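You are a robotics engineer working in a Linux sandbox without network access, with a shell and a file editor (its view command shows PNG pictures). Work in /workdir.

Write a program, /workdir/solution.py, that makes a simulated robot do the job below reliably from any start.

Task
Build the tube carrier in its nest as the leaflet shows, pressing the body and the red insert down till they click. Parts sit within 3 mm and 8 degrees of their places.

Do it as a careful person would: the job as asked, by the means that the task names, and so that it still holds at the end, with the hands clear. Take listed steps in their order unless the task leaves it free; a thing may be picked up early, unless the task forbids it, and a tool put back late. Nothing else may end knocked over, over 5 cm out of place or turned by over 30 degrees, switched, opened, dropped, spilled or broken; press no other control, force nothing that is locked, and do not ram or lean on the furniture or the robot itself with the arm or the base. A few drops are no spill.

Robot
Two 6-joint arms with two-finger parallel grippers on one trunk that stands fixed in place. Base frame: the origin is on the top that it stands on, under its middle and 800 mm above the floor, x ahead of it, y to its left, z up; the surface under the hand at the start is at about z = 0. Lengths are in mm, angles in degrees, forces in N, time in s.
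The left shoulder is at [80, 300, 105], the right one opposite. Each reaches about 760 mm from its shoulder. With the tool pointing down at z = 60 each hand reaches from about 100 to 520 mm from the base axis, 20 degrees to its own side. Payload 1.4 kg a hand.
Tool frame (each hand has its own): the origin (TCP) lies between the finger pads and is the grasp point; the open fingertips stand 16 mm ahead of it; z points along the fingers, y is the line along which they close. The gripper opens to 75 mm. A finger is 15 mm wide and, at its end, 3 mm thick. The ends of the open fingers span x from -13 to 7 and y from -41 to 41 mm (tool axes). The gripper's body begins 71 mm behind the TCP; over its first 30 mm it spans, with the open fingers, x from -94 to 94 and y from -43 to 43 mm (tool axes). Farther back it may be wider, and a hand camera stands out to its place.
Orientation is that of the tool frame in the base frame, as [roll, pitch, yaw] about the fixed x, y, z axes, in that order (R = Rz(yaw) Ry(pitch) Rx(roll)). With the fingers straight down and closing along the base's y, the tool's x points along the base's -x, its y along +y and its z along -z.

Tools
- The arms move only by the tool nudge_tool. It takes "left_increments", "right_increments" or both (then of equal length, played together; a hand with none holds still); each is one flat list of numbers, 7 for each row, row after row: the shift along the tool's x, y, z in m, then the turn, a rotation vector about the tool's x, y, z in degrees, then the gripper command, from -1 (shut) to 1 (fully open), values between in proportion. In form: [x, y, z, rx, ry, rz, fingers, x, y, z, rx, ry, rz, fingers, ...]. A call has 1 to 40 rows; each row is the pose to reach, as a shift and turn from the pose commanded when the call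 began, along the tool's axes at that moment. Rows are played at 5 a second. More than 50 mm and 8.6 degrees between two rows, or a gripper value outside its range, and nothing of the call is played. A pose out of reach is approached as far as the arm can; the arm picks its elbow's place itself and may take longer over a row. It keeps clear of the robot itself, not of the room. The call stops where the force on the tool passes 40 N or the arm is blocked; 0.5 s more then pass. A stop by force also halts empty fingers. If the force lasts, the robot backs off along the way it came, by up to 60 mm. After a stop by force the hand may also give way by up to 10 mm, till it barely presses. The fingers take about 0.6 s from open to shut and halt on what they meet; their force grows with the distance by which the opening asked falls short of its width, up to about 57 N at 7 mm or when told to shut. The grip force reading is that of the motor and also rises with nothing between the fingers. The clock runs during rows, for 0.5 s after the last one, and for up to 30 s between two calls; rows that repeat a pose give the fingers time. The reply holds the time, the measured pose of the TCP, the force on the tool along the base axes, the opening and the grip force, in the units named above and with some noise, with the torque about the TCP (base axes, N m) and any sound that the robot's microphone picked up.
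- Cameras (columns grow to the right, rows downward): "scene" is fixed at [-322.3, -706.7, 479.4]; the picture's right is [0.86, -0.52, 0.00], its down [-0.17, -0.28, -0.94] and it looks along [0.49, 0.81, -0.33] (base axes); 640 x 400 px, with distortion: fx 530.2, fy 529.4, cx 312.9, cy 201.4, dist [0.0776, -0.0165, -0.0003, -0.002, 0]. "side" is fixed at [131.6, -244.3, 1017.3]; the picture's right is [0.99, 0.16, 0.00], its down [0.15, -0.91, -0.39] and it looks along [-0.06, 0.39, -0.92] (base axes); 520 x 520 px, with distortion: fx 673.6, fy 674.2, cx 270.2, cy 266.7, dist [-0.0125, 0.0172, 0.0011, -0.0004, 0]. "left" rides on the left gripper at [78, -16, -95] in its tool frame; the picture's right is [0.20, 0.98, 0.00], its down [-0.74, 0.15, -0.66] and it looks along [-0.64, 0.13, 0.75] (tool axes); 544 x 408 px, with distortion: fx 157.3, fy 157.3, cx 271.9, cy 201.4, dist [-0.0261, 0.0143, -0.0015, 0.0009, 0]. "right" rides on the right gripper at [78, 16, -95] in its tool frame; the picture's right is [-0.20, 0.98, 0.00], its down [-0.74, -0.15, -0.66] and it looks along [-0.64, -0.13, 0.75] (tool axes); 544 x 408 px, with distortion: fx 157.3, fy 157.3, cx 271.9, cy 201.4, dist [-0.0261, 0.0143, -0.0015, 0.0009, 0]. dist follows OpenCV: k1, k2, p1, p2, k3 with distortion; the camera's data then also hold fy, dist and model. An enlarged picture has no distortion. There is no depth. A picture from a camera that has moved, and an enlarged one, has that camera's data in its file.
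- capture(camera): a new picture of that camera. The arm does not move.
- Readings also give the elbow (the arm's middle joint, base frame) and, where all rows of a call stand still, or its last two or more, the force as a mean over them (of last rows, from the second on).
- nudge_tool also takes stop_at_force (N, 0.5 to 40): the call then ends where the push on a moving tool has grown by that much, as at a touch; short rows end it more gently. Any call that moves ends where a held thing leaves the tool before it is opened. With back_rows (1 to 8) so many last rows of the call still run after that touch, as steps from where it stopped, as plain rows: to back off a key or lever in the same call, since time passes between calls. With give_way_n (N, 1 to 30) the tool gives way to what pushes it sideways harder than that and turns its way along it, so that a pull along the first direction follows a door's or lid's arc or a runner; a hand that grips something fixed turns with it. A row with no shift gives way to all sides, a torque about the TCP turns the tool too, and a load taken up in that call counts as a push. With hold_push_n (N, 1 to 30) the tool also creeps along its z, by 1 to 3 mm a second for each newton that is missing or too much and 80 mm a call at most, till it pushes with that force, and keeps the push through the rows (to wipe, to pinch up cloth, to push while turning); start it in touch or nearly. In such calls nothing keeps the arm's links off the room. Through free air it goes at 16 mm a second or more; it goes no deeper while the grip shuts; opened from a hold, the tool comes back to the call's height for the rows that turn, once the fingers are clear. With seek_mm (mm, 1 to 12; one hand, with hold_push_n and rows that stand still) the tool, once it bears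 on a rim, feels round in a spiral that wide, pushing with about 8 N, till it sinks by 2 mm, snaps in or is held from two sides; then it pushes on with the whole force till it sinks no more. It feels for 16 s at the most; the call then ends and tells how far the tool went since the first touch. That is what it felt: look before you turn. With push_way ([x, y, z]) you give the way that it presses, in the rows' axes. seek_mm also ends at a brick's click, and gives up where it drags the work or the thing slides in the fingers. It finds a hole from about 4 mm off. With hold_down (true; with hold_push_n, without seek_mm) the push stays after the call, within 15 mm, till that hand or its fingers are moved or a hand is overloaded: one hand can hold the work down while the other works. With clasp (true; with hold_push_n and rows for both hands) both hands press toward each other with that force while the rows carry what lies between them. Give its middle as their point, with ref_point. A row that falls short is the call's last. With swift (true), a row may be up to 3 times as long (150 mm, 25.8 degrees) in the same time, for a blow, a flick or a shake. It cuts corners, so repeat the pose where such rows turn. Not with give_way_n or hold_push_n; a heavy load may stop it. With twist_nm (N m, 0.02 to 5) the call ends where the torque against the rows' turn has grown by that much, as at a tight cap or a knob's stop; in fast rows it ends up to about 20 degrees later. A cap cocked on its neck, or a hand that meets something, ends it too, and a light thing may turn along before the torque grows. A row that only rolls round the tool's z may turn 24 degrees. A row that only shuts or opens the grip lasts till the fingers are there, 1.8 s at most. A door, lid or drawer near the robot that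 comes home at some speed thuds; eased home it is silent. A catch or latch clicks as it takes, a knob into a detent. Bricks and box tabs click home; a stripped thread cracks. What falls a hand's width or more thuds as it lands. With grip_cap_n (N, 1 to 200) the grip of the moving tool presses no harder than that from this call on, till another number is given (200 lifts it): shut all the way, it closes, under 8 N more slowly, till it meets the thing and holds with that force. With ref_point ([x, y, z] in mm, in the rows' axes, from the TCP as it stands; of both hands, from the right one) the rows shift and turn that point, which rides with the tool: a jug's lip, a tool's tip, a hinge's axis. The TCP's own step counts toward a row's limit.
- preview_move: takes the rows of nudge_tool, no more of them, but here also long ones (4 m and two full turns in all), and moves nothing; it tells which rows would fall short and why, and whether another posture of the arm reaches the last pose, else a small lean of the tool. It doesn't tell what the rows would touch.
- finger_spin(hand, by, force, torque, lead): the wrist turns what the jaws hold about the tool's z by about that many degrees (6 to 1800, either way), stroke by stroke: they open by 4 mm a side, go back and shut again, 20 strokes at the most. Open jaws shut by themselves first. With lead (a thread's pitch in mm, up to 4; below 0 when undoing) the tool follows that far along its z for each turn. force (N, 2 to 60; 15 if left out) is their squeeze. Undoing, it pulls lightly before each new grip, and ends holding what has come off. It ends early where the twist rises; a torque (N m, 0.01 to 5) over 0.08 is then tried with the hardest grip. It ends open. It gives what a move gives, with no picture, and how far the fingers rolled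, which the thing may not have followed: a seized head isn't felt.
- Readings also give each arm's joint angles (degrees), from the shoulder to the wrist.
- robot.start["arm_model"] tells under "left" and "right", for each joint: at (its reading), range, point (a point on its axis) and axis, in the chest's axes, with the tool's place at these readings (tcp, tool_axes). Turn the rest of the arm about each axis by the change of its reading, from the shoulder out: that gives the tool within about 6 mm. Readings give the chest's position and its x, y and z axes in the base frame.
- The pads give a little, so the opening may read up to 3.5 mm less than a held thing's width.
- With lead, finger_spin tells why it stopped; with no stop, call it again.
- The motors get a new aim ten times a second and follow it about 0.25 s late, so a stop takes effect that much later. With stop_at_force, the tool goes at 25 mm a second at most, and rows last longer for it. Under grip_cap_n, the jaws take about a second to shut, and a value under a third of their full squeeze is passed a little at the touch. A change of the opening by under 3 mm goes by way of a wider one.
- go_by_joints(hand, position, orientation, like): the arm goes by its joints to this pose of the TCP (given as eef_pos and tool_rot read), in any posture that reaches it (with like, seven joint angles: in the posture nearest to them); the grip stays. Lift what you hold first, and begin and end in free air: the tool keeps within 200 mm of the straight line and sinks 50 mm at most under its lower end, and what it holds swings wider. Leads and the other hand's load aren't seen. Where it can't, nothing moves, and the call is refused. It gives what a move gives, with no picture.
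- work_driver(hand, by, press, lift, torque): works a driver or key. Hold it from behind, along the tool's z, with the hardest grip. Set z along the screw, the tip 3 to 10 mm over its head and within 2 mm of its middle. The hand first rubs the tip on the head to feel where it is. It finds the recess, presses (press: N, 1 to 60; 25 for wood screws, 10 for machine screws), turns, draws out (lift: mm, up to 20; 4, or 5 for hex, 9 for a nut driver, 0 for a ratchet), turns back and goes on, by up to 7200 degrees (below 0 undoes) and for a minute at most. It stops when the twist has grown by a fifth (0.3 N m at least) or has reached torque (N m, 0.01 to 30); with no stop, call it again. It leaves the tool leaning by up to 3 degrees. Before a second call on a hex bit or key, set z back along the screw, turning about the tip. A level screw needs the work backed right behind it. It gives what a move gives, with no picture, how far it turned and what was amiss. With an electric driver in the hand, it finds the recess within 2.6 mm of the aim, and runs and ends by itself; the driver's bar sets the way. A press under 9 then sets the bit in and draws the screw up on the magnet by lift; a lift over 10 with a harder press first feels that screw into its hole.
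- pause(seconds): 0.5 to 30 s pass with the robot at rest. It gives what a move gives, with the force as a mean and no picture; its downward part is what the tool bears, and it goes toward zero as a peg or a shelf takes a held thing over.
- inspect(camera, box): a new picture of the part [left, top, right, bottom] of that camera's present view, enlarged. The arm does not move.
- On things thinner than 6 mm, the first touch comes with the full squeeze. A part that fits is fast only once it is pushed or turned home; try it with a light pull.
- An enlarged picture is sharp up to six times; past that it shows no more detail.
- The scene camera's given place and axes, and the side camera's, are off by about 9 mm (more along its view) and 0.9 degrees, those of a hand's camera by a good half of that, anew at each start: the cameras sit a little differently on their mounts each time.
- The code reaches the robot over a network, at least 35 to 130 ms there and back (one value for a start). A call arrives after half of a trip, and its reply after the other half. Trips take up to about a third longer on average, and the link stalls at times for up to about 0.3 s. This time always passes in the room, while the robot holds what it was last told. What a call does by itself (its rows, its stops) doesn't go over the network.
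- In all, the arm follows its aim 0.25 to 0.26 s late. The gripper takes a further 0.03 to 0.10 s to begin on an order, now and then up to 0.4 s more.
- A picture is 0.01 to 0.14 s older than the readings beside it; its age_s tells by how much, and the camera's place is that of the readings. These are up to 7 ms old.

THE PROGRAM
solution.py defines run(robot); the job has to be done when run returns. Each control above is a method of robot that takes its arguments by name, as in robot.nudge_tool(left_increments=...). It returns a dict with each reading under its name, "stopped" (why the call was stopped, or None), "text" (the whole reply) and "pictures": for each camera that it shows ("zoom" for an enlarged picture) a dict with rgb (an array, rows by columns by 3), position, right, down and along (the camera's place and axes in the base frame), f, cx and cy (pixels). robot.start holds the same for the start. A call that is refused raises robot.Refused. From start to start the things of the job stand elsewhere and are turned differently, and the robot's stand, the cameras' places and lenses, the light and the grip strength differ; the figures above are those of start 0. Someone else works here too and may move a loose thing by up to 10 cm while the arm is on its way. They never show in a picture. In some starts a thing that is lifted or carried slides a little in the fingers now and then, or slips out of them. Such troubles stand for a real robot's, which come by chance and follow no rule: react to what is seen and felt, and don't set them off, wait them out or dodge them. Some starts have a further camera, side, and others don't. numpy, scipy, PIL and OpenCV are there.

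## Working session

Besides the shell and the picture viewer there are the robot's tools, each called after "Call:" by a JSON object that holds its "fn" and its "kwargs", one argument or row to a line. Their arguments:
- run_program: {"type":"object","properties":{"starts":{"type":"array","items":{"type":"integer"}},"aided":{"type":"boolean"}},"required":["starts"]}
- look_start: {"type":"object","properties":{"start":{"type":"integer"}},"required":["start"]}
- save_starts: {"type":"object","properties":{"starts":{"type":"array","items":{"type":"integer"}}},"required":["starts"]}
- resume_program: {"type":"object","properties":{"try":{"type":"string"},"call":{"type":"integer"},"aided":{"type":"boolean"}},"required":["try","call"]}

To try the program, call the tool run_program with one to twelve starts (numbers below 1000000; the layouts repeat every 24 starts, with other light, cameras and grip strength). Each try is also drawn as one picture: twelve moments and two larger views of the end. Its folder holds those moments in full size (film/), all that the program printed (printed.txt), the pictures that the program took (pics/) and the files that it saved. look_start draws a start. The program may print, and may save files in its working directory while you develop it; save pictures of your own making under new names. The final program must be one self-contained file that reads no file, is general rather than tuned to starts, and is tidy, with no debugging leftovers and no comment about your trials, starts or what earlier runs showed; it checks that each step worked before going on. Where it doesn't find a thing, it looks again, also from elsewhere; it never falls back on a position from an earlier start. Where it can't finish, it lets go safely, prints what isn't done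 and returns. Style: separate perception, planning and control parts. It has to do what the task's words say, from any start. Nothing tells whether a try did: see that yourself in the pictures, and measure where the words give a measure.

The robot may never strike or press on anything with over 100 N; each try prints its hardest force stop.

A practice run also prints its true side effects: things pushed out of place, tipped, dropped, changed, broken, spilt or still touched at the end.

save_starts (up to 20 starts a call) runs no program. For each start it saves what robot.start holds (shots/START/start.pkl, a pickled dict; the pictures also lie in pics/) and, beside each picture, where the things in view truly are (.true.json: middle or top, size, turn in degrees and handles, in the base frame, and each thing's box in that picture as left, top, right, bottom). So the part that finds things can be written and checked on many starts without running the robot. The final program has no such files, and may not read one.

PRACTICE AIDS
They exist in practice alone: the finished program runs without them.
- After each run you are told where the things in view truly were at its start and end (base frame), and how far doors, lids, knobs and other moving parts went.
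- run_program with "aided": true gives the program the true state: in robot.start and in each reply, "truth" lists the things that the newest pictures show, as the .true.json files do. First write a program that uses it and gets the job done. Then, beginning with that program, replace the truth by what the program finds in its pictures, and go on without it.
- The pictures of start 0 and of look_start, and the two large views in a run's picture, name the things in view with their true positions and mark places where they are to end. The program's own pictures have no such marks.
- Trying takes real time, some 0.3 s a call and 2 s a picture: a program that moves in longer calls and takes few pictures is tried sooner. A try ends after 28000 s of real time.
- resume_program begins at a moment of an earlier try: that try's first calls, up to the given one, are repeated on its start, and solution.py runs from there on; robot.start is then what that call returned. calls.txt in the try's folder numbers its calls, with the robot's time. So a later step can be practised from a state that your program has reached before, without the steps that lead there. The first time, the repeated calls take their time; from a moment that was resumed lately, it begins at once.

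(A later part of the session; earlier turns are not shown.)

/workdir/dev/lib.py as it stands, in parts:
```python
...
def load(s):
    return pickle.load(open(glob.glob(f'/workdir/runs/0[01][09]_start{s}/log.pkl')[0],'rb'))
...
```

```bash
cd /workdir && python - <<'E'
import pickle
L=pickle.load(open('runs/011_start14/log.pkl','rb'))
seen=set()
for i,(n,k,r) in enumerate(L):
    key=(n,tuple(sorted(x for x in r.keys() if not x.startswith(('left_','right_')))), bool(r.get('stopped')))
    if key not in seen:
        seen.add(key); print(i,key); print('   ',{a:b for a,b in r.items() if a not in('pictures','text','arm_model','truth') and not a.startswith(('right_','chest'))}); 
        if i: print('   TEXT',r['text'][:700])
for i,(n,k,r) in enumerate(L):
    if r.get('heard'): print(i,r['heard'])
E
sed -n 1,60p runs/011_start14/printed.txt | cut -c1-200
```

```text
0 ('start', ('arm_model', 'chest axes', 'chest position', 'pictures', 'stopped', 'text', 'time'), False)
    {'stopped': None, 'time': 0.0, 'left_eef_pos': [305.4, 296.8, 126.2], 'left_tool_rot': [-179.7, -1.1, -180.0], 'left_wrist_force': [1.3, 0.2, 0.7], 'left_moment': [-0.02, 0.0, 0.0], 'left_opening': 74.7, 'left_grip_force': 0.1, 'left_joint angles': [0.5, 4.8, 0.0, 99.6, 76.8, 89.6, 0.4], 'left_elbow': [99.1, 298.4, 369.8]}
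1 ('capture', ('pictures', 'stopped', 'taken', 'text'), False)
    {'stopped': None, 'taken': ''}
   TEXT taken
2 ('nudge_tool', ('chest axes', 'chest position', "left joints allow a turn about the tool's z of", 'pictures', 'stopped', 'text', 'time'), False)
    {'stopped': None, 'time': 2.0, 'left_eef_pos': [243.1, 267.8, 124.4], 'left_tool_rot': [-179.7, 0.0, 170.6], 'left_wrist_force': [1.2, 0.1, 1.1], 'left_moment': [-0.03, -0.05, -0.03], 'left_opening': 74.7, 'left_grip_force': 0.1, 'left_joint angles': [9.6, -9.3, 0.0, 113.2, 76.1, 89.7, 0.2], 'left_elbow': [35.1, 303.8, 367.1], "left joints allow a turn about the tool's z of": [130.0, -130.0]}
   TEXT time: 2.0
left_eef_pos: [243.1, 267.8, 124.4]
left_tool_rot: [-179.7, 0.0, 170.6]
left_wrist_force: [1.2, 0.1, 1.1]
left_moment: [-0.03, -0.05, -0.03]
left_opening: 74.7
left_grip_force: 0.1
left_joint angles: [9.6, -9.3, 0.0, 113.2, 76.1, 89.7, 0.2]
left_elbow: [35.1, 303.8, 367.1]
right_eef_pos: [396.7, -296.6, 118.7]
right_tool_rot: [179.8, -2.3, 179.9]
right_wrist_force: [0.2, -0.2, 0.1]
right_moment: [-0.03, 0.02, -0.01]
right_opening: 74.9
right_grip_force: 0.2
right_joint angles: [0.4, 26.7, 0.0, 73.4, 82.2, 89.8, 0.5]
right_elbow: [199.7, -300.3, 337.7]
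left joints allow a turn about the tool's z of: [130.0, -130.0]
chest position: [0.1, 0.0, 105.0]
chest axes: [[1.0, 0.0, 0.0], [0.0
3 ('inspect', ('2.52 times; it has an f, cx and cy of its own', 'pictures', 'stopped', 'text'), False)
    {'stopped': None, '2.52 times; it has an f, cx and cy of its own': ''}
   TEXT 2.52 times; it has an f, cx and cy of its own
5 ('inspect', ('5.96 times; it has an f, cx and cy of its own', 'pictures', 'stopped', 'text'), False)
    {'stopped': None, '5.96 times; it has an f, cx and cy of its own': ''}
   TEXT 5.96 times; it has an f, cx and cy of its own
6 ('inspect', ('4.22 times; it has an f, cx and cy of its own', 'pictures', 'stopped', 'text'), False)
    {'stopped': None, '4.22 times; it has an f, cx and cy of its own': ''}
   TEXT 4.22 times; it has an f, cx and cy of its own
7 ('inspect', ('5.88 times; it has an f, cx and cy of its own', 'pictures', 'stopped', 'text'), False)
    {'stopped': None, '5.88 times; it has an f, cx and cy of its own': ''}
   TEXT 5.88 times; it has an f, cx and cy of its own
10 ('inspect', ('5.92 times; it has an f, cx and cy of its own', 'pictures', 'stopped', 'text'), False)
    {'stopped': None, '5.92 times; it has an f, cx and cy of its own': ''}
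   TEXT 5.92 times; it has an f, cx and cy of its own
11 ('inspect', ('4.96 times; it has an f, cx and cy of its own', 'pictures', 'stopped', 'text'), False)
    {'stopped': None, '4.96 times; it has an f, cx and cy of its own': ''}
   TEXT 4.96 times; it has an f, cx and cy of its own
12 ('inspect', ('5.94 times; it has an f, cx and cy of its own', 'pictures', 'stopped', 'text'), False)
    {'stopped': None, '5.94 times; it has an f, cx and cy of its own': ''}
   TEXT 5.94 times; it has an f, cx and cy of its own
19 ('inspect', ('5.64 times; it has an f, cx and cy of its own', 'pictures', 'stopped', 'text'), False)
    {'stopped': None, '5.64 times; it has an f, cx and cy of its own': ''}
   TEXT 5.64 times; it has an f, cx and cy of its own
36 ('inspect', ('4.28 times; it has an f, cx and cy of its own', 'pictures', 'stopped', 'text'), False)
    {'stopped': None, '4.28 times; it has an f, cx and cy of its own': ''}
   TEXT 4.28 times; it has an f, cx and cy of its own
39 ('inspect', ('4.83 times; it has an f, cx and cy of its own', 'pictures', 'stopped', 'text'), False)
    {'stopped': None, '4.83 times; it has an f, cx and cy of its own': ''}
   TEXT 4.83 times; it has an f, cx and cy of its own
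44 ('inspect', ('5.43 times; it has an f, cx and cy of its own', 'pictures', 'stopped', 'text'), False)
    {'stopped': None, '5.43 times; it has an f, cx and cy of its own': ''}
   TEXT 5.43 times; it has an f, cx and cy of its own
52 ('inspect', ('5.82 times; it has an f, cx and cy of its own', 'pictures', 'stopped', 'text'), False)
    {'stopped': None, '5.82 times; it has an f, cx and cy of its own': ''}
   TEXT 5.82 times; it has an f, cx and cy of its own
57 ('inspect', ('5.76 times; it has an f, cx and cy of its own', 'pictures', 'stopped', 'text'), False)
    {'stopped': None, '5.76 times; it has an f, cx and cy of its own': ''}
   TEXT 5.76 times; it has an f, cx and cy of its own
62 ('inspect', ('5.95 times; it has an f, cx and cy of its own', 'pictures', 'stopped', 'text'), False)
    {'stopped': None, '5.95 times; it has an f, cx and cy of its own': ''}
   TEXT 5.95 times; it has an f, cx and cy of its own
86 ('inspect', ('5.89 times; it has an f, cx and cy of its own', 'pictures', 'stopped', 'text'), False)
    {'stopped': None, '5.89 times; it has an f, cx and cy of its own': ''}
   TEXT 5.89 times; it has an f, cx and cy of its own
88 ('inspect', ('5.25 times; it has an f, cx and cy of its own', 'pictures', 'stopped', 'text'), False)
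    {'stopped': None, '5.25 times; it has an f, cx and cy of its own': ''}
   TEXT 5.25 times; it has an f, cx and cy of its own
121 ('inspect', ('6.00 times; it has an f, cx and cy of its own', 'pictures', 'stopped', 'text'), False)
    {'stopped': None, '6.00 times; it has an f, cx and cy of its own': ''}
   TEXT 6.00 times; it has an f, cx and cy of its own
129 ('inspect', ('5.87 times; it has an f, cx and cy of its own', 'pictures', 'stopped', 'text'), False)
    {'stopped': None, '5.87 times; it has an f, cx and cy of its own': ''}
   TEXT 5.87 times; it has an f, cx and cy of its own
132 ('inspect', ('5.58 times; it has an f, cx and cy of its own', 'pictures', 'stopped', 'text'), False)
    {'stopped': None, '5.58 times; it has an f, cx and cy of its own': ''}
   TEXT 5.58 times; it has an f, cx and cy of its own
174 ('inspect', ('5.70 times; it has an f, cx and cy of its own', 'pictures', 'stopped', 'text'), False)
    {'stopped': None, '5.70 times; it has an f, cx and cy of its own': ''}
   TEXT 5.70 times; it has an f, cx and cy of its own
182 ('inspect', ('5.83 times; it has an f, cx and cy of its own', 'pictures', 'stopped', 'text'), False)
    {'stopped': None, '5.83 times; it has an f, cx and cy of its own': ''}
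   TEXT 5.83 times; it has an f, cx and cy of its own
185 ('inspect', ('5.93 times; it has an f, cx and cy of its own', 'pictures', 'stopped', 'text'), False)
    {'stopped': None, '5.93 times; it has an f, cx and cy of its own': ''}
   TEXT 5.93 times; it has an f, cx and cy of its own
188 ('inspect', ('4.43 times; it has an f, cx and cy of its own', 'pictures', 'stopped', 'text'), False)
    {'stopped': None, '4.43 times; it has an f, cx and cy of its own': ''}
   TEXT 4.43 times; it has an f, cx and cy of its own
193 ('inspect', ('4.66 times; it has an f, cx and cy of its own', 'pictures', 'stopped', 'text'), False)
    {'stopped': None, '4.66 times; it has an f, cx and cy of its own': ''}
   TEXT 4.66 times; it has an f, cx and cy of its own
198 ('inspect', ('5.06 times; it has an f, cx and cy of its own', 'pictures', 'stopped', 'text'), False)
    {'stopped': None, '5.06 times; it has an f, cx and cy of its own': ''}
   TEXT 5.06 times; it has an f, cx and cy of its own
211 ('nudge_tool', ('chest axes', 'chest position', 'heard', "left joints allow a turn about the tool's z of", 'pictures', 'stopped', 'text', 'time'), False)
    {'stopped': None, 'time': 215.0, 'left_eef_pos': [185.1, 97.0, 53.0], 'left_tool_rot': [-179.9, 1.4, 122.4], 'left_wrist_force': [0.8, 0.1, 14.2], 'left_moment': [0.17, 0.09, -0.01], 'left_opening': 31.8, 'left_grip_force': 29.7, 'left_joint angles': [58.2, 3.4, 0.0, 117.6, 57.7, 89.9, 0.6], 'left_elbow': [79.9, 269.5, 370.0], "left joints allow a turn about the tool's z of": [120.0, -120.0], 'heard': 'snap'}
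   TEXT time: 215.0
left_eef_pos: [185.1, 97.0, 53.0]
left_tool_rot: [-179.9, 1.4, 122.4]
left_wrist_force: [0.8, 0.1, 14.2]
left_moment: [0.17, 0.09, -0.01]
left_opening: 31.8
left_grip_force: 29.7
left_joint angles: [58.2, 3.4, 0.0, 117.6, 57.7, 89.9, 0.6]
left_elbow: [79.9, 269.5, 370.0]
right_eef_pos: [396.7, -296.7, 118.7]
right_tool_rot: [179.8, -2.3, 179.9]
right_wrist_force: [0.3, -0.1, -0.1]
right_moment: [0.01, 0.01, -0.03]
right_opening: 74.9
right_grip_force: 0.0
right_joint angles: [0.4, 26.7, 0.0, 73.4, 82.2, 89.8, 0.5]
right_elbow: [199.7, -300.3, 337.7]
left joints allow a turn about the tool's z of: [120.0, -120.0]
chest position: [0.1, 0.0, 105.0]
chest axes: [[1.0, 0.0, 0.0001], [
214 ('inspect', ('4.85 times; it has an f, cx and cy of its own', 'pictures', 'stopped', 'text'), False)
    {'stopped': None, '4.85 times; it has an f, cx and cy of its own': ''}
   TEXT 4.85 times; it has an f, cx and cy of its own
217 ('inspect', ('4.57 times; it has an f, cx and cy of its own', 'pictures', 'stopped', 'text'), False)
    {'stopped': None, '4.57 times; it has an f, cx and cy of its own': ''}
   TEXT 4.57 times; it has an f, cx and cy of its own
221 ('inspect', ('5.98 times; it has an f, cx and cy of its own', 'pictures', 'stopped', 'text'), False)
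    {'stopped': None, '5.98 times; it has an f, cx and cy of its own': ''}
   TEXT 5.98 times; it has an f, cx and cy of its own
244 ('inspect', ('4.39 times; it has an f, cx and cy of its own', 'pictures', 'stopped', 'text'), False)
    {'stopped': None, '4.39 times; it has an f, cx and cy of its own': ''}
   TEXT 4.39 times; it has an f, cx and cy of its own
249 ('inspect', ('4.68 times; it has an f, cx and cy of its own', 'pictures', 'stopped', 'text'), False)
    {'stopped': None, '4.68 times; it has an f, cx and cy of its own': ''}
   TEXT 4.68 times; it has an f, cx and cy of its own
254 ('inspect', ('4.87 times; it has an f, cx and cy of its own', 'pictures', 'stopped', 'text'), False)
    {'stopped': None, '4.87 times; it has an f, cx and cy of its own': ''}
   TEXT 4.87 times; it has an f, cx and cy of its own
259 ('inspect', ('4.91 times; it has an f, cx and cy of its own', 'pictures', 'stopped', 'text'), False)
    {'stopped': None, '4.91 times; it has an f, cx and cy of its own': ''}
   TEXT 4.91 times; it has an f, cx and cy of its own
269 ('inspect', ('4.90 times; it has an f, cx and cy of its own', 'pictures', 'stopped', 'text'), False)
    {'stopped': None, '4.90 times; it has an f, cx and cy of its own': ''}
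   TEXT 4.90 times; it has an f, cx and cy of its own
276 ('inspect', ('5.10 times; it has an f, cx and cy of its own', 'pictures', 'stopped', 'text'), False)
    {'stopped': None, '5.10 times; it has an f, cx and cy of its own': ''}
   TEXT 5.10 times; it has an f, cx and cy of its own
285 ('inspect', ('5.15 times; it has an f, cx and cy of its own', 'pictures', 'stopped', 'text'), False)
    {'stopped': None, '5.15 times; it has an f, cx and cy of its own': ''}
   TEXT 5.15 times; it has an f, cx and cy of its own
288 ('inspect', ('4.74 times; it has an f, cx and cy of its own', 'pictures', 'stopped', 'text'), False)
    {'stopped': None, '4.74 times; it has an f, cx and cy of its own': ''}
   TEXT 4.74 times; it has an f, cx and cy of its own
211 snap
284 snap
286 pop
== survey  t0
   #2 t2 l n3 d[ 63.08 -28.91   2.56] g75  -> p[243.1 267.8 124.4] F[1.2 0.1 1.1] op74.7 {"left joints allow a turn about the tool's z of": [130.0, -130.0]}
  mount [ 76.05 -15.45 -95.21] trust 0.99
  #5 identify [('body', 0.97), ('foot', 0.96), ('nest', 0.59), ('ring', 0.58), ('insert', 0.53)] [224. 282.   0.] -> body p[225.05 283.21  -1.3 ] lean[-0.1  -0.72] sup 0.95
  #6 identify [('nest', 0.95), ('foot', 0.76), ('body', 0.67)] [176. 106.   6.] -> nest p[176.43 109.01   9.11] lean[-0.18 -1.3 ] sup 0.69
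  #7 identify [('ring', 0.94), ('insert', 0.93), ('body', 0.88), ('foot', 0.77)] [221. 172.   0.] -> insert p[219.3  176.95  -2.21] lean[-0.18 -0.61] sup 0.85
   #8 t9 l n6 d[  35.38 -105.82   -0.05] g75  -> p[188.8 169.  125.4] F[ 0.5 -0.1 -0.4] op74.7 {"left joints allow a turn about the tool's z of": [130.0, -130.0]}
  mount [ 76.05 -15.45 -95.21] trust 0.99
  #10 identify [('ring', 0.96), ('insert', 0.79), ('body', 0.76), ('foot', 0.68)] [113.  41.   0.] -> ring p[113.56  41.45   0.39] lean[-0.54 -0.58] sup 0.79
  #11 identify [('foot', 0.85), ('body', 0.79), ('nest', 0.65)] [ 90. 130.   0.] -> foot p[ 91.37 130.86   2.64] lean[-0.95  0.49] sup 0.91
  #12 identify [('capsule', 0.78)] [  98. -105.    0.] -> capsule p[  98.4  -118.82    1.92] lean[-3.62  4.88] sup 0.65
== pick foot t9
  grip [172.48 -79.47  26.64  19.94   0.  ]
   #13 t16 l n4 d[ 40.4  -96.46  20.3 ] g53  -> p[ 91.8 131.  104.5] F[ 0.5 -0.5  0.6] op52.9 {"left joints allow a turn about the tool's z of": [150.0, -110.0]}
  #15 identify [('foot', 0.96), ('body', 0.93), ('nest', 0.71), ('capsule', 0.52)] [ 92. 122.   0.] -> foot p[ 91.39 123.3    4.25] lean[-0.56  0.75] sup 0.89
  grip [179.91 -79.9   28.25  19.95   0.  ]
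   #16 t21 l n1 d[-6.92 -4.26 -0.54] g53  -> p[ 91.3 125.  104.8] F[ 1.   1.1 -1.4] op52.9 {"left joints allow a turn about the tool's z of": [150.0, -110.0]}
   #17 t22 l n3 d[-1.07 -0.89 42.55] g53  -> p[ 90.7 120.6  64.1] F[1.2 0.1 0.4] op52.9 {"left joints allow a turn about the tool's z of": [150.0, -110.0]}
   #18 t23 l n1 d[2.47 1.83 1.81] g53  -> p[ 91.4 124.1  60.8] F[ 0.5 -1.2  0.1] op52.9 {"left joints allow a turn about the tool's z of": [150.0, -110.0]}
  #19 fit foot p[ 92.6  123.47   3.87] lean[-0.49  1.34] sup 0.80 in tool [-0.15  0.62 56.94]
   #20 t24 l n1 d[-0.39  0.85 18.94] g53  -> p[ 91.7 123.2  43.5] F[ 0.1 -0.4  0.2] op52.9 {"left joints allow a turn about the tool's z of": [150.0, -110.0]}
   #21 t25 l n1 d[0.25 1.08 1.62] g53  -> p[ 92.9 124.   41.3] F[-1.2 -0.3  0.4] op52.9 {"left joints allow a turn about the tool's z of": [150.0, -110.0]}
   #22 t26 l n1 d[ 0.11 -0.37 -0.57] g53  -> p[ 92.9 124.5  41.1] F[0.3 0.3 1.1] op52.9 {"left joints allow a turn about the tool's z of": [150.0, -110.0]}
   #23 t26 l n1 d[-0.33 -0.62 -0.76] g53  -> p[ 92.2 124.5  41.3] F[ 0.6 -0.1  0.2] op52.9 {"left joints allow a turn about the tool's z of": [150.0, -110.0]}
  #24 fit foot p[ 90.98 123.3    3.39] lean[-0.33  0.97] sup 0.71 in tool [ 0.43 -1.59 37.91]
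   #25 t28 l n1 d[-0.27 -1.53 -0.09] g53  -> p[ 91.7 124.6  41.7] F[-0.7  0.6 -0.8] op52.9 {"left joints allow a turn about the tool's z of": [150.0, -110.0]}
   #26 t29 l n1 d[-0.6  -1.14  0.32] g53  -> p[ 90.9 123.6  40.9] F[ 0.5  0.4 -0.7] op52.9 {"left joints allow a turn about the tool's z of": [150.0, -110.0]}
  #27 fit foot p[ 90.71 122.67   3.08] lean[-0.23  1.05] sup 0.70 in tool [ 0.08 -0.56 37.83]
   #28 t32 l n7 d[-0.49 -0.47 13.83] g53 {'stop_at_force': 6} -> p[ 91.2 121.2  29. ] F[ 0.3 -0.3  0.6] op52.9 {"left joints allow a turn about the tool's z of": [150.0, -110.0]}
   #29 t32 l n1 d[1.49 0.45 1.88] g53  -> p[ 90.5 122.6  27.7] F[-0.4 -0.3  1.3] op52.9 {"left joints allow a turn about the tool's z of": [150.0, -110.0]}
   #30 t33 l n1 d[-0.1   0.35  0.62] g53  -> p[ 91.1 123.3  26.8] F[-0.7  0.3  0.2] op52.9 {"left joints allow a turn about the tool's z of": [150.0, -110.0]}
   #31 t35 l n2 d[0. 0. 0.] g0 {'grip_cap_n': 30} -> p[ 90.8 123.6  25.8] F[ 0.2  0.1 -0.3] op36.1 {"left joints allow a turn about the tool's z of": [150.0, -110.0]}
   #32 t36 l n1 d[  0.18   0.01 -20.  ] g0  -> p[ 91.3 124.3  43.9] F[ 0.1  0.8 -0.9] op36.1 {"left joints allow a turn about the tool's z of": [150.0, -110.0]}
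  #33 fit foot p[ 91.39 123.76  21.32] lean[-0.17  0.85] sup 0.66 in tool [-0.4  -0.07 22.59]
  #33 hold foot p[-0.4  -0.07 22.59] lean[ 0.52 -0.02] sup 0.66 expected [-0.57 -0.42 22.73]
   #34 t38 l n4 d[ -0.32  -0.32 -61.1 ] g0  -> p[ 91.3 124.1 103.9] F[ 0.4  0.7 -1.6] op36.1 {"left joints allow a turn about the tool's z of": [150.0, -110.0]}
== place foot t38
   #35 t39 l n4 d[-55.1   66.54  -1.16] g0  -> p[175.9 109.5 106.3] F[ 0.4  0.3 -0.2] op36.1 {"left joints allow a turn about the tool's z of": [120.0, -120.0]}
  #36 nest p[184.77  98.97  11.29] lean[-0.39 -0.36] sup 0.52 
   #37 t41 l n3 d[-13.78   1.87  51.74] g0  -> p[184.6  97.1  57.7] F[ 0.3 -0.1  0.7] op36.1 {"left joints allow a turn about the tool's z of": [120.0, -120.0]}
   #38 t42 l n1 d[1.6  0.78 3.23] g0  -> p[184.5  99.   53.6] F[-0.5  0.2  0. ] op36.1 {"left joints allow a turn about the tool's z of": [120.0, -120.0]}
  #39 nest p[184.28  99.23  11.17] lean[-0.63  0.99] sup 0.87 
      held foot p[-0.41 -0.04 22.53] lean[ 0.61 -0.15] sup 0.70 from seat [ 0.58 -0.64 19.88] lean [ 0.3 -1.3]
   #40 t43 l n1 d[ 0.98 -0.05 11.31] g0  -> p[183.3 100.5  41.1] F[ 0.6 -1.  -0.2] op36.1 {"left joints allow a turn about the tool's z of": [120.0, -120.0]}
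   #41 t44 l n1 d[-0.79  0.26 -1.2 ] g0  -> p[184.  100.4  41.6] F[ 0.4  0.2 -0.3] op36.1 {"left joints allow a turn about the tool's z of": [120.0, -120.0]}
   #42 t44 l n1 d[-0.34 -0.29 -0.7 ] g0  -> p[184.1 100.6  41.7] F[-0.1 -0.9 -0.7] op36.1 {"left joints allow a turn about the tool's z of": [120.0, -120.0]}
   #43 t45 l n1 d[-0.46 -0.48 -0.59] g0  -> p[184.2 100.3  42.1] F[-0.4  0.1 -0.2] op36.1 {"left joints allow a turn about the tool's z of": [120.0, -120.0]}
  #44 nest p[183.45  99.17  11.1 ] lean[-0.88  1.06] sup 0.80 
      held foot p[-0.38 -0.06 22.52] lean[ 0.55 -0.09] sup 0.71 from seat [1.11 0.39 8.48] lean [ 0.29 -0.07]
   #45 t46 l n1 d[ 0.33 -1.24 -0.11] g0  -> p[184.4  99.1  42.2] F[ 0.9 -0.7  0.2] op36.1 {"left joints allow a turn about the tool's z of": [120.0, -120.0]}
   #46 t47 l n1 d[ 1.46 -0.78 -0.04] g0  -> p[183.4  99.   42.7] F[ 0.4 -0.5 -0.3] op36.1 {"left joints allow a turn about the tool's z of": [120.0, -120.0]}
   #47 t48 l n1 d[1.03 0.13 0.47] g0  -> p[182.8  99.   42.9] F[ 0.2 -1.3 -0.6] op36.1 {"left joints allow a turn about the tool's z of": [120.0, -120.0]}
   #48 t49 l n1 d[0.72 0.63 0.68] g0  -> p[181.6 100.8  41.8] F[ 0.3 -0.2  0.1] op36.1 {"left joints allow a turn about the tool's z of": [120.0, -120.0]}
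  #49 nest p[183.15  98.85  11.39] lean[-0.83  1.09] sup 0.72 
      held foot p[-0.37 -0.04 22.54] lean[ 0.56 -0.05] sup 0.72 from seat [-1.09  1.3   7.92] lean [ 0.02 -0.22]
   #50 t50 l n1 d[-1.59  0.29 -0.7 ] g0  -> p[181.6 100.8  41.8] F[ 0.1 -0.5 -0.4] op36.1 {"left joints allow a turn about the tool's z of": [120.0, -120.0]}
   #51 t50 l n1 d[-1.59  0.29 -0.7 ] g0  -> p[182.5  99.4  42.4] F[-0.6  0.2  0.1] op36.1 {"left joints allow a turn about the tool's z of": [120.0, -120.0]}
  #52 nest p[183.44  98.35  11.06] lean[-0.87  1.27] sup 0.75 
      held foot p[-0.38 -0.07 22.51] lean[ 0.6  -0.04] sup 0.72 from seat [-0.48  0.19  8.86] lean [ 0.05 -0.02]
   #53 t52 l n1 d[-0.4   0.3   0.25] g0  -> p[182.7  99.7  42.5] F[ 0.  -0.5 -0.2] op36.1 {"left joints allow a turn about the tool's z of": [120.0, -120.0]}
```

```bash
cd /workdir && python - <<'E'
import pickle,glob
# any replies with stops / shortfalls in all logs
for f in sorted(glob.glob('runs/*/log.pkl')):
    try: L=pickle.load(open(f,'rb'))
    except Exception as e: continue
    c=0
    for i,(n,k,r) in enumerate(L):
        if not isinstance(r,dict): continue
        ex={a:b for a,b in r.items() if a not in('pictures','text','arm_model','truth','time') and not a.startswith(('right_','left_','chest')) and b is not None and 'joints allow' not in a}
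        if ex and c<2:
            c+=1; print(f,i,n,ex)
E
```

```text
runs/004_start4/log.pkl 2 capture {'taken': ''}
runs/004_start4/log.pkl 3 capture {'taken': ''}
runs/005_start4/log.pkl 2 capture {'taken': ''}
runs/005_start4/log.pkl 3 inspect {'9.28 times; it has an f, cx and cy of its own': ''}
runs/006_start4/log.pkl 4 capture {'taken': ''}
runs/006_start4/log.pkl 5 inspect {'2.98 times; it has an f, cx and cy of its own': ''}
runs/007_start4/log.pkl 3 capture {'taken': ''}
runs/007_start4/log.pkl 5 inspect {'4.96 times; it has an f, cx and cy of its own': ''}
runs/008_start4/log.pkl 2 preview_move {'left hand would fall short': "row 3, 4 (row 3: the arm would meet the robot's body; short by 39.0 mm and 0.0 degrees; no clear posture reaches the last pose from here)"}
runs/008_start4/log.pkl 3 preview_move {'left hand would fall short': "row 3, 4 (row 3: the arm would meet the robot's body; short by 27.0 mm and 0.0 degrees; no clear posture reaches the last pose from here)"}
runs/009_start0/log.pkl 3 capture {'taken': ''}
runs/009_start0/log.pkl 5 capture {'taken': ''}
runs/009_start1/log.pkl 3 capture {'taken': ''}
runs/009_start1/log.pkl 5 capture {'taken': ''}
runs/009_start10/log.pkl 3 capture {'taken': ''}
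runs/009_start10/log.pkl 5 capture {'taken': ''}
runs/009_start11/log.pkl 3 capture {'taken': ''}
runs/009_start11/log.pkl 5 capture {'taken': ''}
runs/009_start2/log.pkl 3 capture {'taken': ''}
runs/009_start2/log.pkl 4 inspect {'4.93 times; it has an f, cx and cy of its own': ''}
runs/009_start3/log.pkl 3 capture {'taken': ''}
runs/009_start3/log.pkl 5 capture {'taken': ''}
runs/009_start4/log.pkl 3 capture {'taken': ''}
runs/009_start4/log.pkl 4 inspect {'4.98 times; it has an f, cx and cy of its own': ''}
runs/009_start5/log.pkl 3 capture {'taken': ''}
runs/009_start5/log.pkl 4 inspect {'4.91 times; it has an f, cx and cy of its own': ''}
runs/009_start6/log.pkl 3 capture {'taken': ''}
runs/009_start6/log.pkl 5 capture {'taken': ''}
runs/009_start7/log.pkl 3 capture {'taken': ''}
runs/009_start7/log.pkl 5 capture {'taken': ''}
runs/009_start8/log.pkl 3 capture {'taken': ''}
runs/009_start8/log.pkl 4 inspect {'4.92 times; it has an f, cx and cy of its own': ''}
runs/009_start9/log.pkl 3 capture {'taken': ''}
runs/009_start9/log.pkl 4 inspect {'4.91 times; it has an f, cx and cy of its own': ''}
runs/010_start12/log.pkl 3 capture {'taken': ''}
runs/010_start12/log.pkl 4 inspect {'4.93 times; it has an f, cx and cy of its own': ''}
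runs/010_start13/log.pkl 3 capture {'taken': ''}
runs/010_start13/log.pkl 5 capture {'taken': ''}
runs/010_start14/log.pkl 3 capture {'taken': ''}
runs/010_start14/log.pkl 5 capture {'taken': ''}
runs/010_start15/log.pkl 3 capture {'taken': ''}
runs/010_start15/log.pkl 5 capture {'taken': ''}
runs/010_start16/log.pkl 3 capture {'taken': ''}
runs/010_start16/log.pkl 4 inspect {'4.95 times; it has an f, cx and cy of its own': ''}
runs/010_start17/log.pkl 3 capture {'taken': ''}
runs/010_start17/log.pkl 5 capture {'taken': ''}
runs/010_start18/log.pkl 3 capture {'taken': ''}
runs/010_start18/log.pkl 5 capture {'taken': ''}
runs/010_start19/log.pkl 3 capture {'taken': ''}
runs/010_start19/log.pkl 4 inspect {'5.02 times; it has an f, cx and cy of its own': ''}
runs/010_start20/log.pkl 3 capture {'taken': ''}
runs/010_start20/log.pkl 5 capture {'taken': ''}
runs/010_start21/log.pkl 3 capture {'taken': ''}
runs/010_start21/log.pkl 4 inspect {'4.92 times; it has an f, cx and cy of its own': ''}
runs/010_start22/log.pkl 3 capture {'taken': ''}
runs/010_start22/log.pkl 4 inspect {'4.94 times; it has an f, cx and cy of its own': ''}
runs/010_start23/log.pkl 3 capture {'taken': ''}
runs/010_start23/log.pkl 5 capture {'taken': ''}
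runs/011_start14/log.pkl 1 capture {'taken': ''}
runs/011_start14/log.pkl 3 inspect {'2.52 times; it has an f, cx and cy of its own': ''}
runs/014_start3/log.pkl 1 nudge_tool {'stopped': 'stopped in row 13 (left hand): the force on the tool passed its limit at 48 N (the readings are from after the stop); the commanded pose is now the measured one', 'stops so far': '1, the hardest at 48 N', 'stopped in row 13 (left hand)': 'the force on the tool passed its limit at 48 N (the readings are from after the stop); the commanded pose is now the measured one'}
runs/014_start3/log.pkl 2 nudge_tool {'left hand out of reach, approached as far as the arm can': 'row 1 (row 1: joint 4 at its end (1 is at the shoulder); short by 5.0 mm and 0.0 degrees)', 'stops so far': '1, the hardest at 48 N'}
```

```bash
cd /workdir && sed -e 's/{"left joints allow[^}]*}//' -e 's/"left joints allow[^]]*\], //' runs/013_start14/printed.txt | cut -c1-250 | head -70; cat dev/e5.py | head -60
```

```text
[('r foot', [182.0, 101.0, 14.0], [6.0, 23.0], 0), ('r body', [182.0, 101.0, 37.0], [23.0, 52.0], 1), ('insert', [182.0, 101.0, 46.0], [32.0, 60.0], 1), ('eaflet', [444.0, 206.0, 133.0], [0.0, 265.0], 0)] None
-5 -1 [184.3, 97.9, 69.1] [-0.3, -1.9, 14.8] 25.8 None None
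-5 -1 [184.0, 98.1, 69.6] [0.5, -0.1, 11.1] 25.8 None None
-5 -1 [184.1, 98.1, 69.9] [-0.5, 0.2, 6.2] 25.8 None None
-5 -1 [184.1, 98.0, 70.1] [-0.6, -0.6, 2.9] 25.8 None None
0 0 [184.0, 98.0, 70.1] [-0.8, 0.8, 2.7] 37.6 None None
[('r foot', [182.0, 100.0, 16.0], [5.0, 26.0], 4), ('r body', [180.0, 99.0, 39.0], [23.0, 55.0], 4), ('insert', [180.0, 99.0, 47.0], [32.0, 63.0], 4), ('eaflet', [444.0, 206.0, 133.0], [0.0, 265.0], 0)] None
-1.5 0 [184.3, 97.8, 69.9] [-1.0, 0.2, 2.5] 37.6 None None
-1.5 0 [184.1, 97.8, 70.0] [-0.4, 0.0, 1.5] 37.6 None None
-1.5 0 [184.4, 98.1, 70.1] [-1.1, 0.7, 0.5] 37.6 None None
-1.5 0 [183.9, 98.6, 70.8] [-0.7, -0.8, -1.1] 37.6 None None
-1.5 0 [184.4, 98.0, 72.0] [-0.3, 0.5, -0.7] 37.6 None None
-1.5 0 [184.7, 97.7, 73.4] [0.6, 0.2, -0.2] 37.6 None None
0 -1 [184.5, 97.5, 74.1] [0.4, -0.6, -0.1] 25.6 None None
0 -1 [184.5, 97.5, 74.1] [-0.8, -0.1, -0.1] 25.6 None None
[('r foot', [182.0, 100.0, 15.0], [6.0, 23.0], 0), ('r body', [182.0, 100.0, 38.0], [23.0, 52.0], 0), ('insert', [182.0, 100.0, 46.0], [32.0, 60.0], 0), ('eaflet', [444.0, 206.0, 133.0], [0.0, 265.0], 0)] None
2 -1 [185.0, 97.6, 73.8] [0.0, -0.8, 2.0] 25.6 None None
2 -1 [184.4, 97.2, 73.7] [1.0, -1.3, 3.6] 25.6 None None
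2 -1 [185.0, 97.6, 73.7] [0.9, -0.9, 5.3] 25.6 None None
2 -1 [184.7, 97.5, 73.6] [0.9, -0.9, 6.9] 25.6 None None
2 -1 [184.8, 97.7, 73.6] [-0.4, -1.6, 6.5] 25.6 None None
2 -1 [184.5, 97.7, 73.5] [0.2, -0.6, 8.6] 25.6 None None
2 -1 [184.5, 97.7, 73.3] [1.2, -0.1, 12.2] 25.6 None None
2 -1 [184.5, 97.8, 73.2] [0.4, -1.9, 12.3] 25.6 None None
2 -1 [184.3, 97.9, 73.2] [-0.5, 0.0, 13.2] 25.6 None None
2 -1 [184.4, 97.8, 72.9] [0.2, -0.1, 15.6] 25.6 None None
2 -1 [184.3, 97.7, 72.8] [0.8, -0.3, 17.2] 25.6 None None
2 -1 [184.6, 97.8, 72.7] [1.3, -1.7, 18.3] 25.6 None None
2 -1 [184.6, 97.8, 72.6] [-0.3, -1.0, 18.8] 25.6 None None
2 -1 [184.4, 97.7, 72.5] [0.3, -0.8, 21.2] 25.6 None None
[('r foot', [182.0, 101.0, 14.0], [6.0, 23.0], 0), ('r body', [182.0, 101.0, 37.0], [23.0, 52.0], 0), ('insert', [182.0, 101.0, 46.0], [32.0, 60.0], 0), ('eaflet', [444.0, 206.0, 133.0], [0.0, 265.0], 0)] None
-4 -1 [184.4, 97.7, 72.6] [0.0, -0.5, 17.2] 25.6 None None
-4 -1 [184.5, 97.8, 72.8] [-0.2, -0.1, 15.2] 25.6 None None
-4 -1 [184.5, 97.8, 73.0] [-0.2, 0.0, 12.6] 25.6 None None
-4 -1 [184.7, 97.7, 73.3] [-0.2, 1.1, 7.5] 25.6 None None
-4 -1 [184.6, 97.7, 73.4] [-0.6, 0.7, 4.5] 25.6 None None
-4 -1 [185.2, 97.6, 73.7] [-1.1, 1.0, 2.8] 25.6 None None
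-4 -1 [184.7, 97.8, 74.1] [0.2, 0.5, -1.1] 25.6 None None
[('r foot', [182.0, 101.0, 15.0], [6.0, 23.0], 0), ('r body', [182.0, 100.0, 38.0], [23.0, 52.0], 0), ('insert', [182.0, 100.0, 46.0], [32.0, 60.0], 0), ('eaflet', [444.0, 206.0, 133.0], [0.0, 265.0], 0)] None
-2 -1 [184.7, 97.6, 75.3] [-0.3, 1.2, -0.4] 25.6 None None
-2 -1 [184.4, 97.9, 76.7] [0.2, -1.2, -0.2] 25.6 None None
-2 -1 [184.3, 97.8, 78.2] [-0.8, 1.3, -1.0] 25.6 None None
-2 -1 [184.6, 97.8, 79.5] [-0.1, -0.4, -0.4] 25.6 None None
[('r foot', [182.0, 101.0, 20.0], [11.0, 29.0], 1), ('r body', [182.0, 101.0, 43.0], [28.0, 58.0], 1), ('insert', [182.0, 100.0, 52.0], [37.0, 66.0], 1), ('eaflet', [444.0, 206.0, 133.0], [0.0, 265.0], 0)] None
def run(robot):
    robot = Rec(robot)
    try:
        go(robot)
    finally:
        dump()
def go(robot):
    L = Arm(robot, 'left')
    T = {t['name'].split()[-1]: np.array(t['centre']) for t in robot.start['truth']}
    def polar(rho, az, z):
        return np.array([60 + rho * np.cos(np.radians(az)), 300 + rho * np.sin(np.radians(az)), z])
    az = head(L.p)
    L.swing(polar(195, az, 130), down(az))
    done = set()
    for rho, az in [(195, 45), (195, 0), (195, -45), (195, -85), (320, -70)]:
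        L.swing(polar(rho, az, 130 if rho < 300 else 115), down(az), hold=1)
        r = robot.capture(camera='left')
        pic = r['pictures']['left']
        for name in ['foot', 'ring', 'capsule', 'body', 'insert']:
            uv = project(pic, T[name])[0]
            d = T[name] - pic['position']
            if name not in done and d @ pic['along'] > 0 and 130 < uv[0] < 414 and 25 < uv[1] < 160:
                zoom_at(robot, 'left', uv, 5); done.add(name)
    print(done)
```

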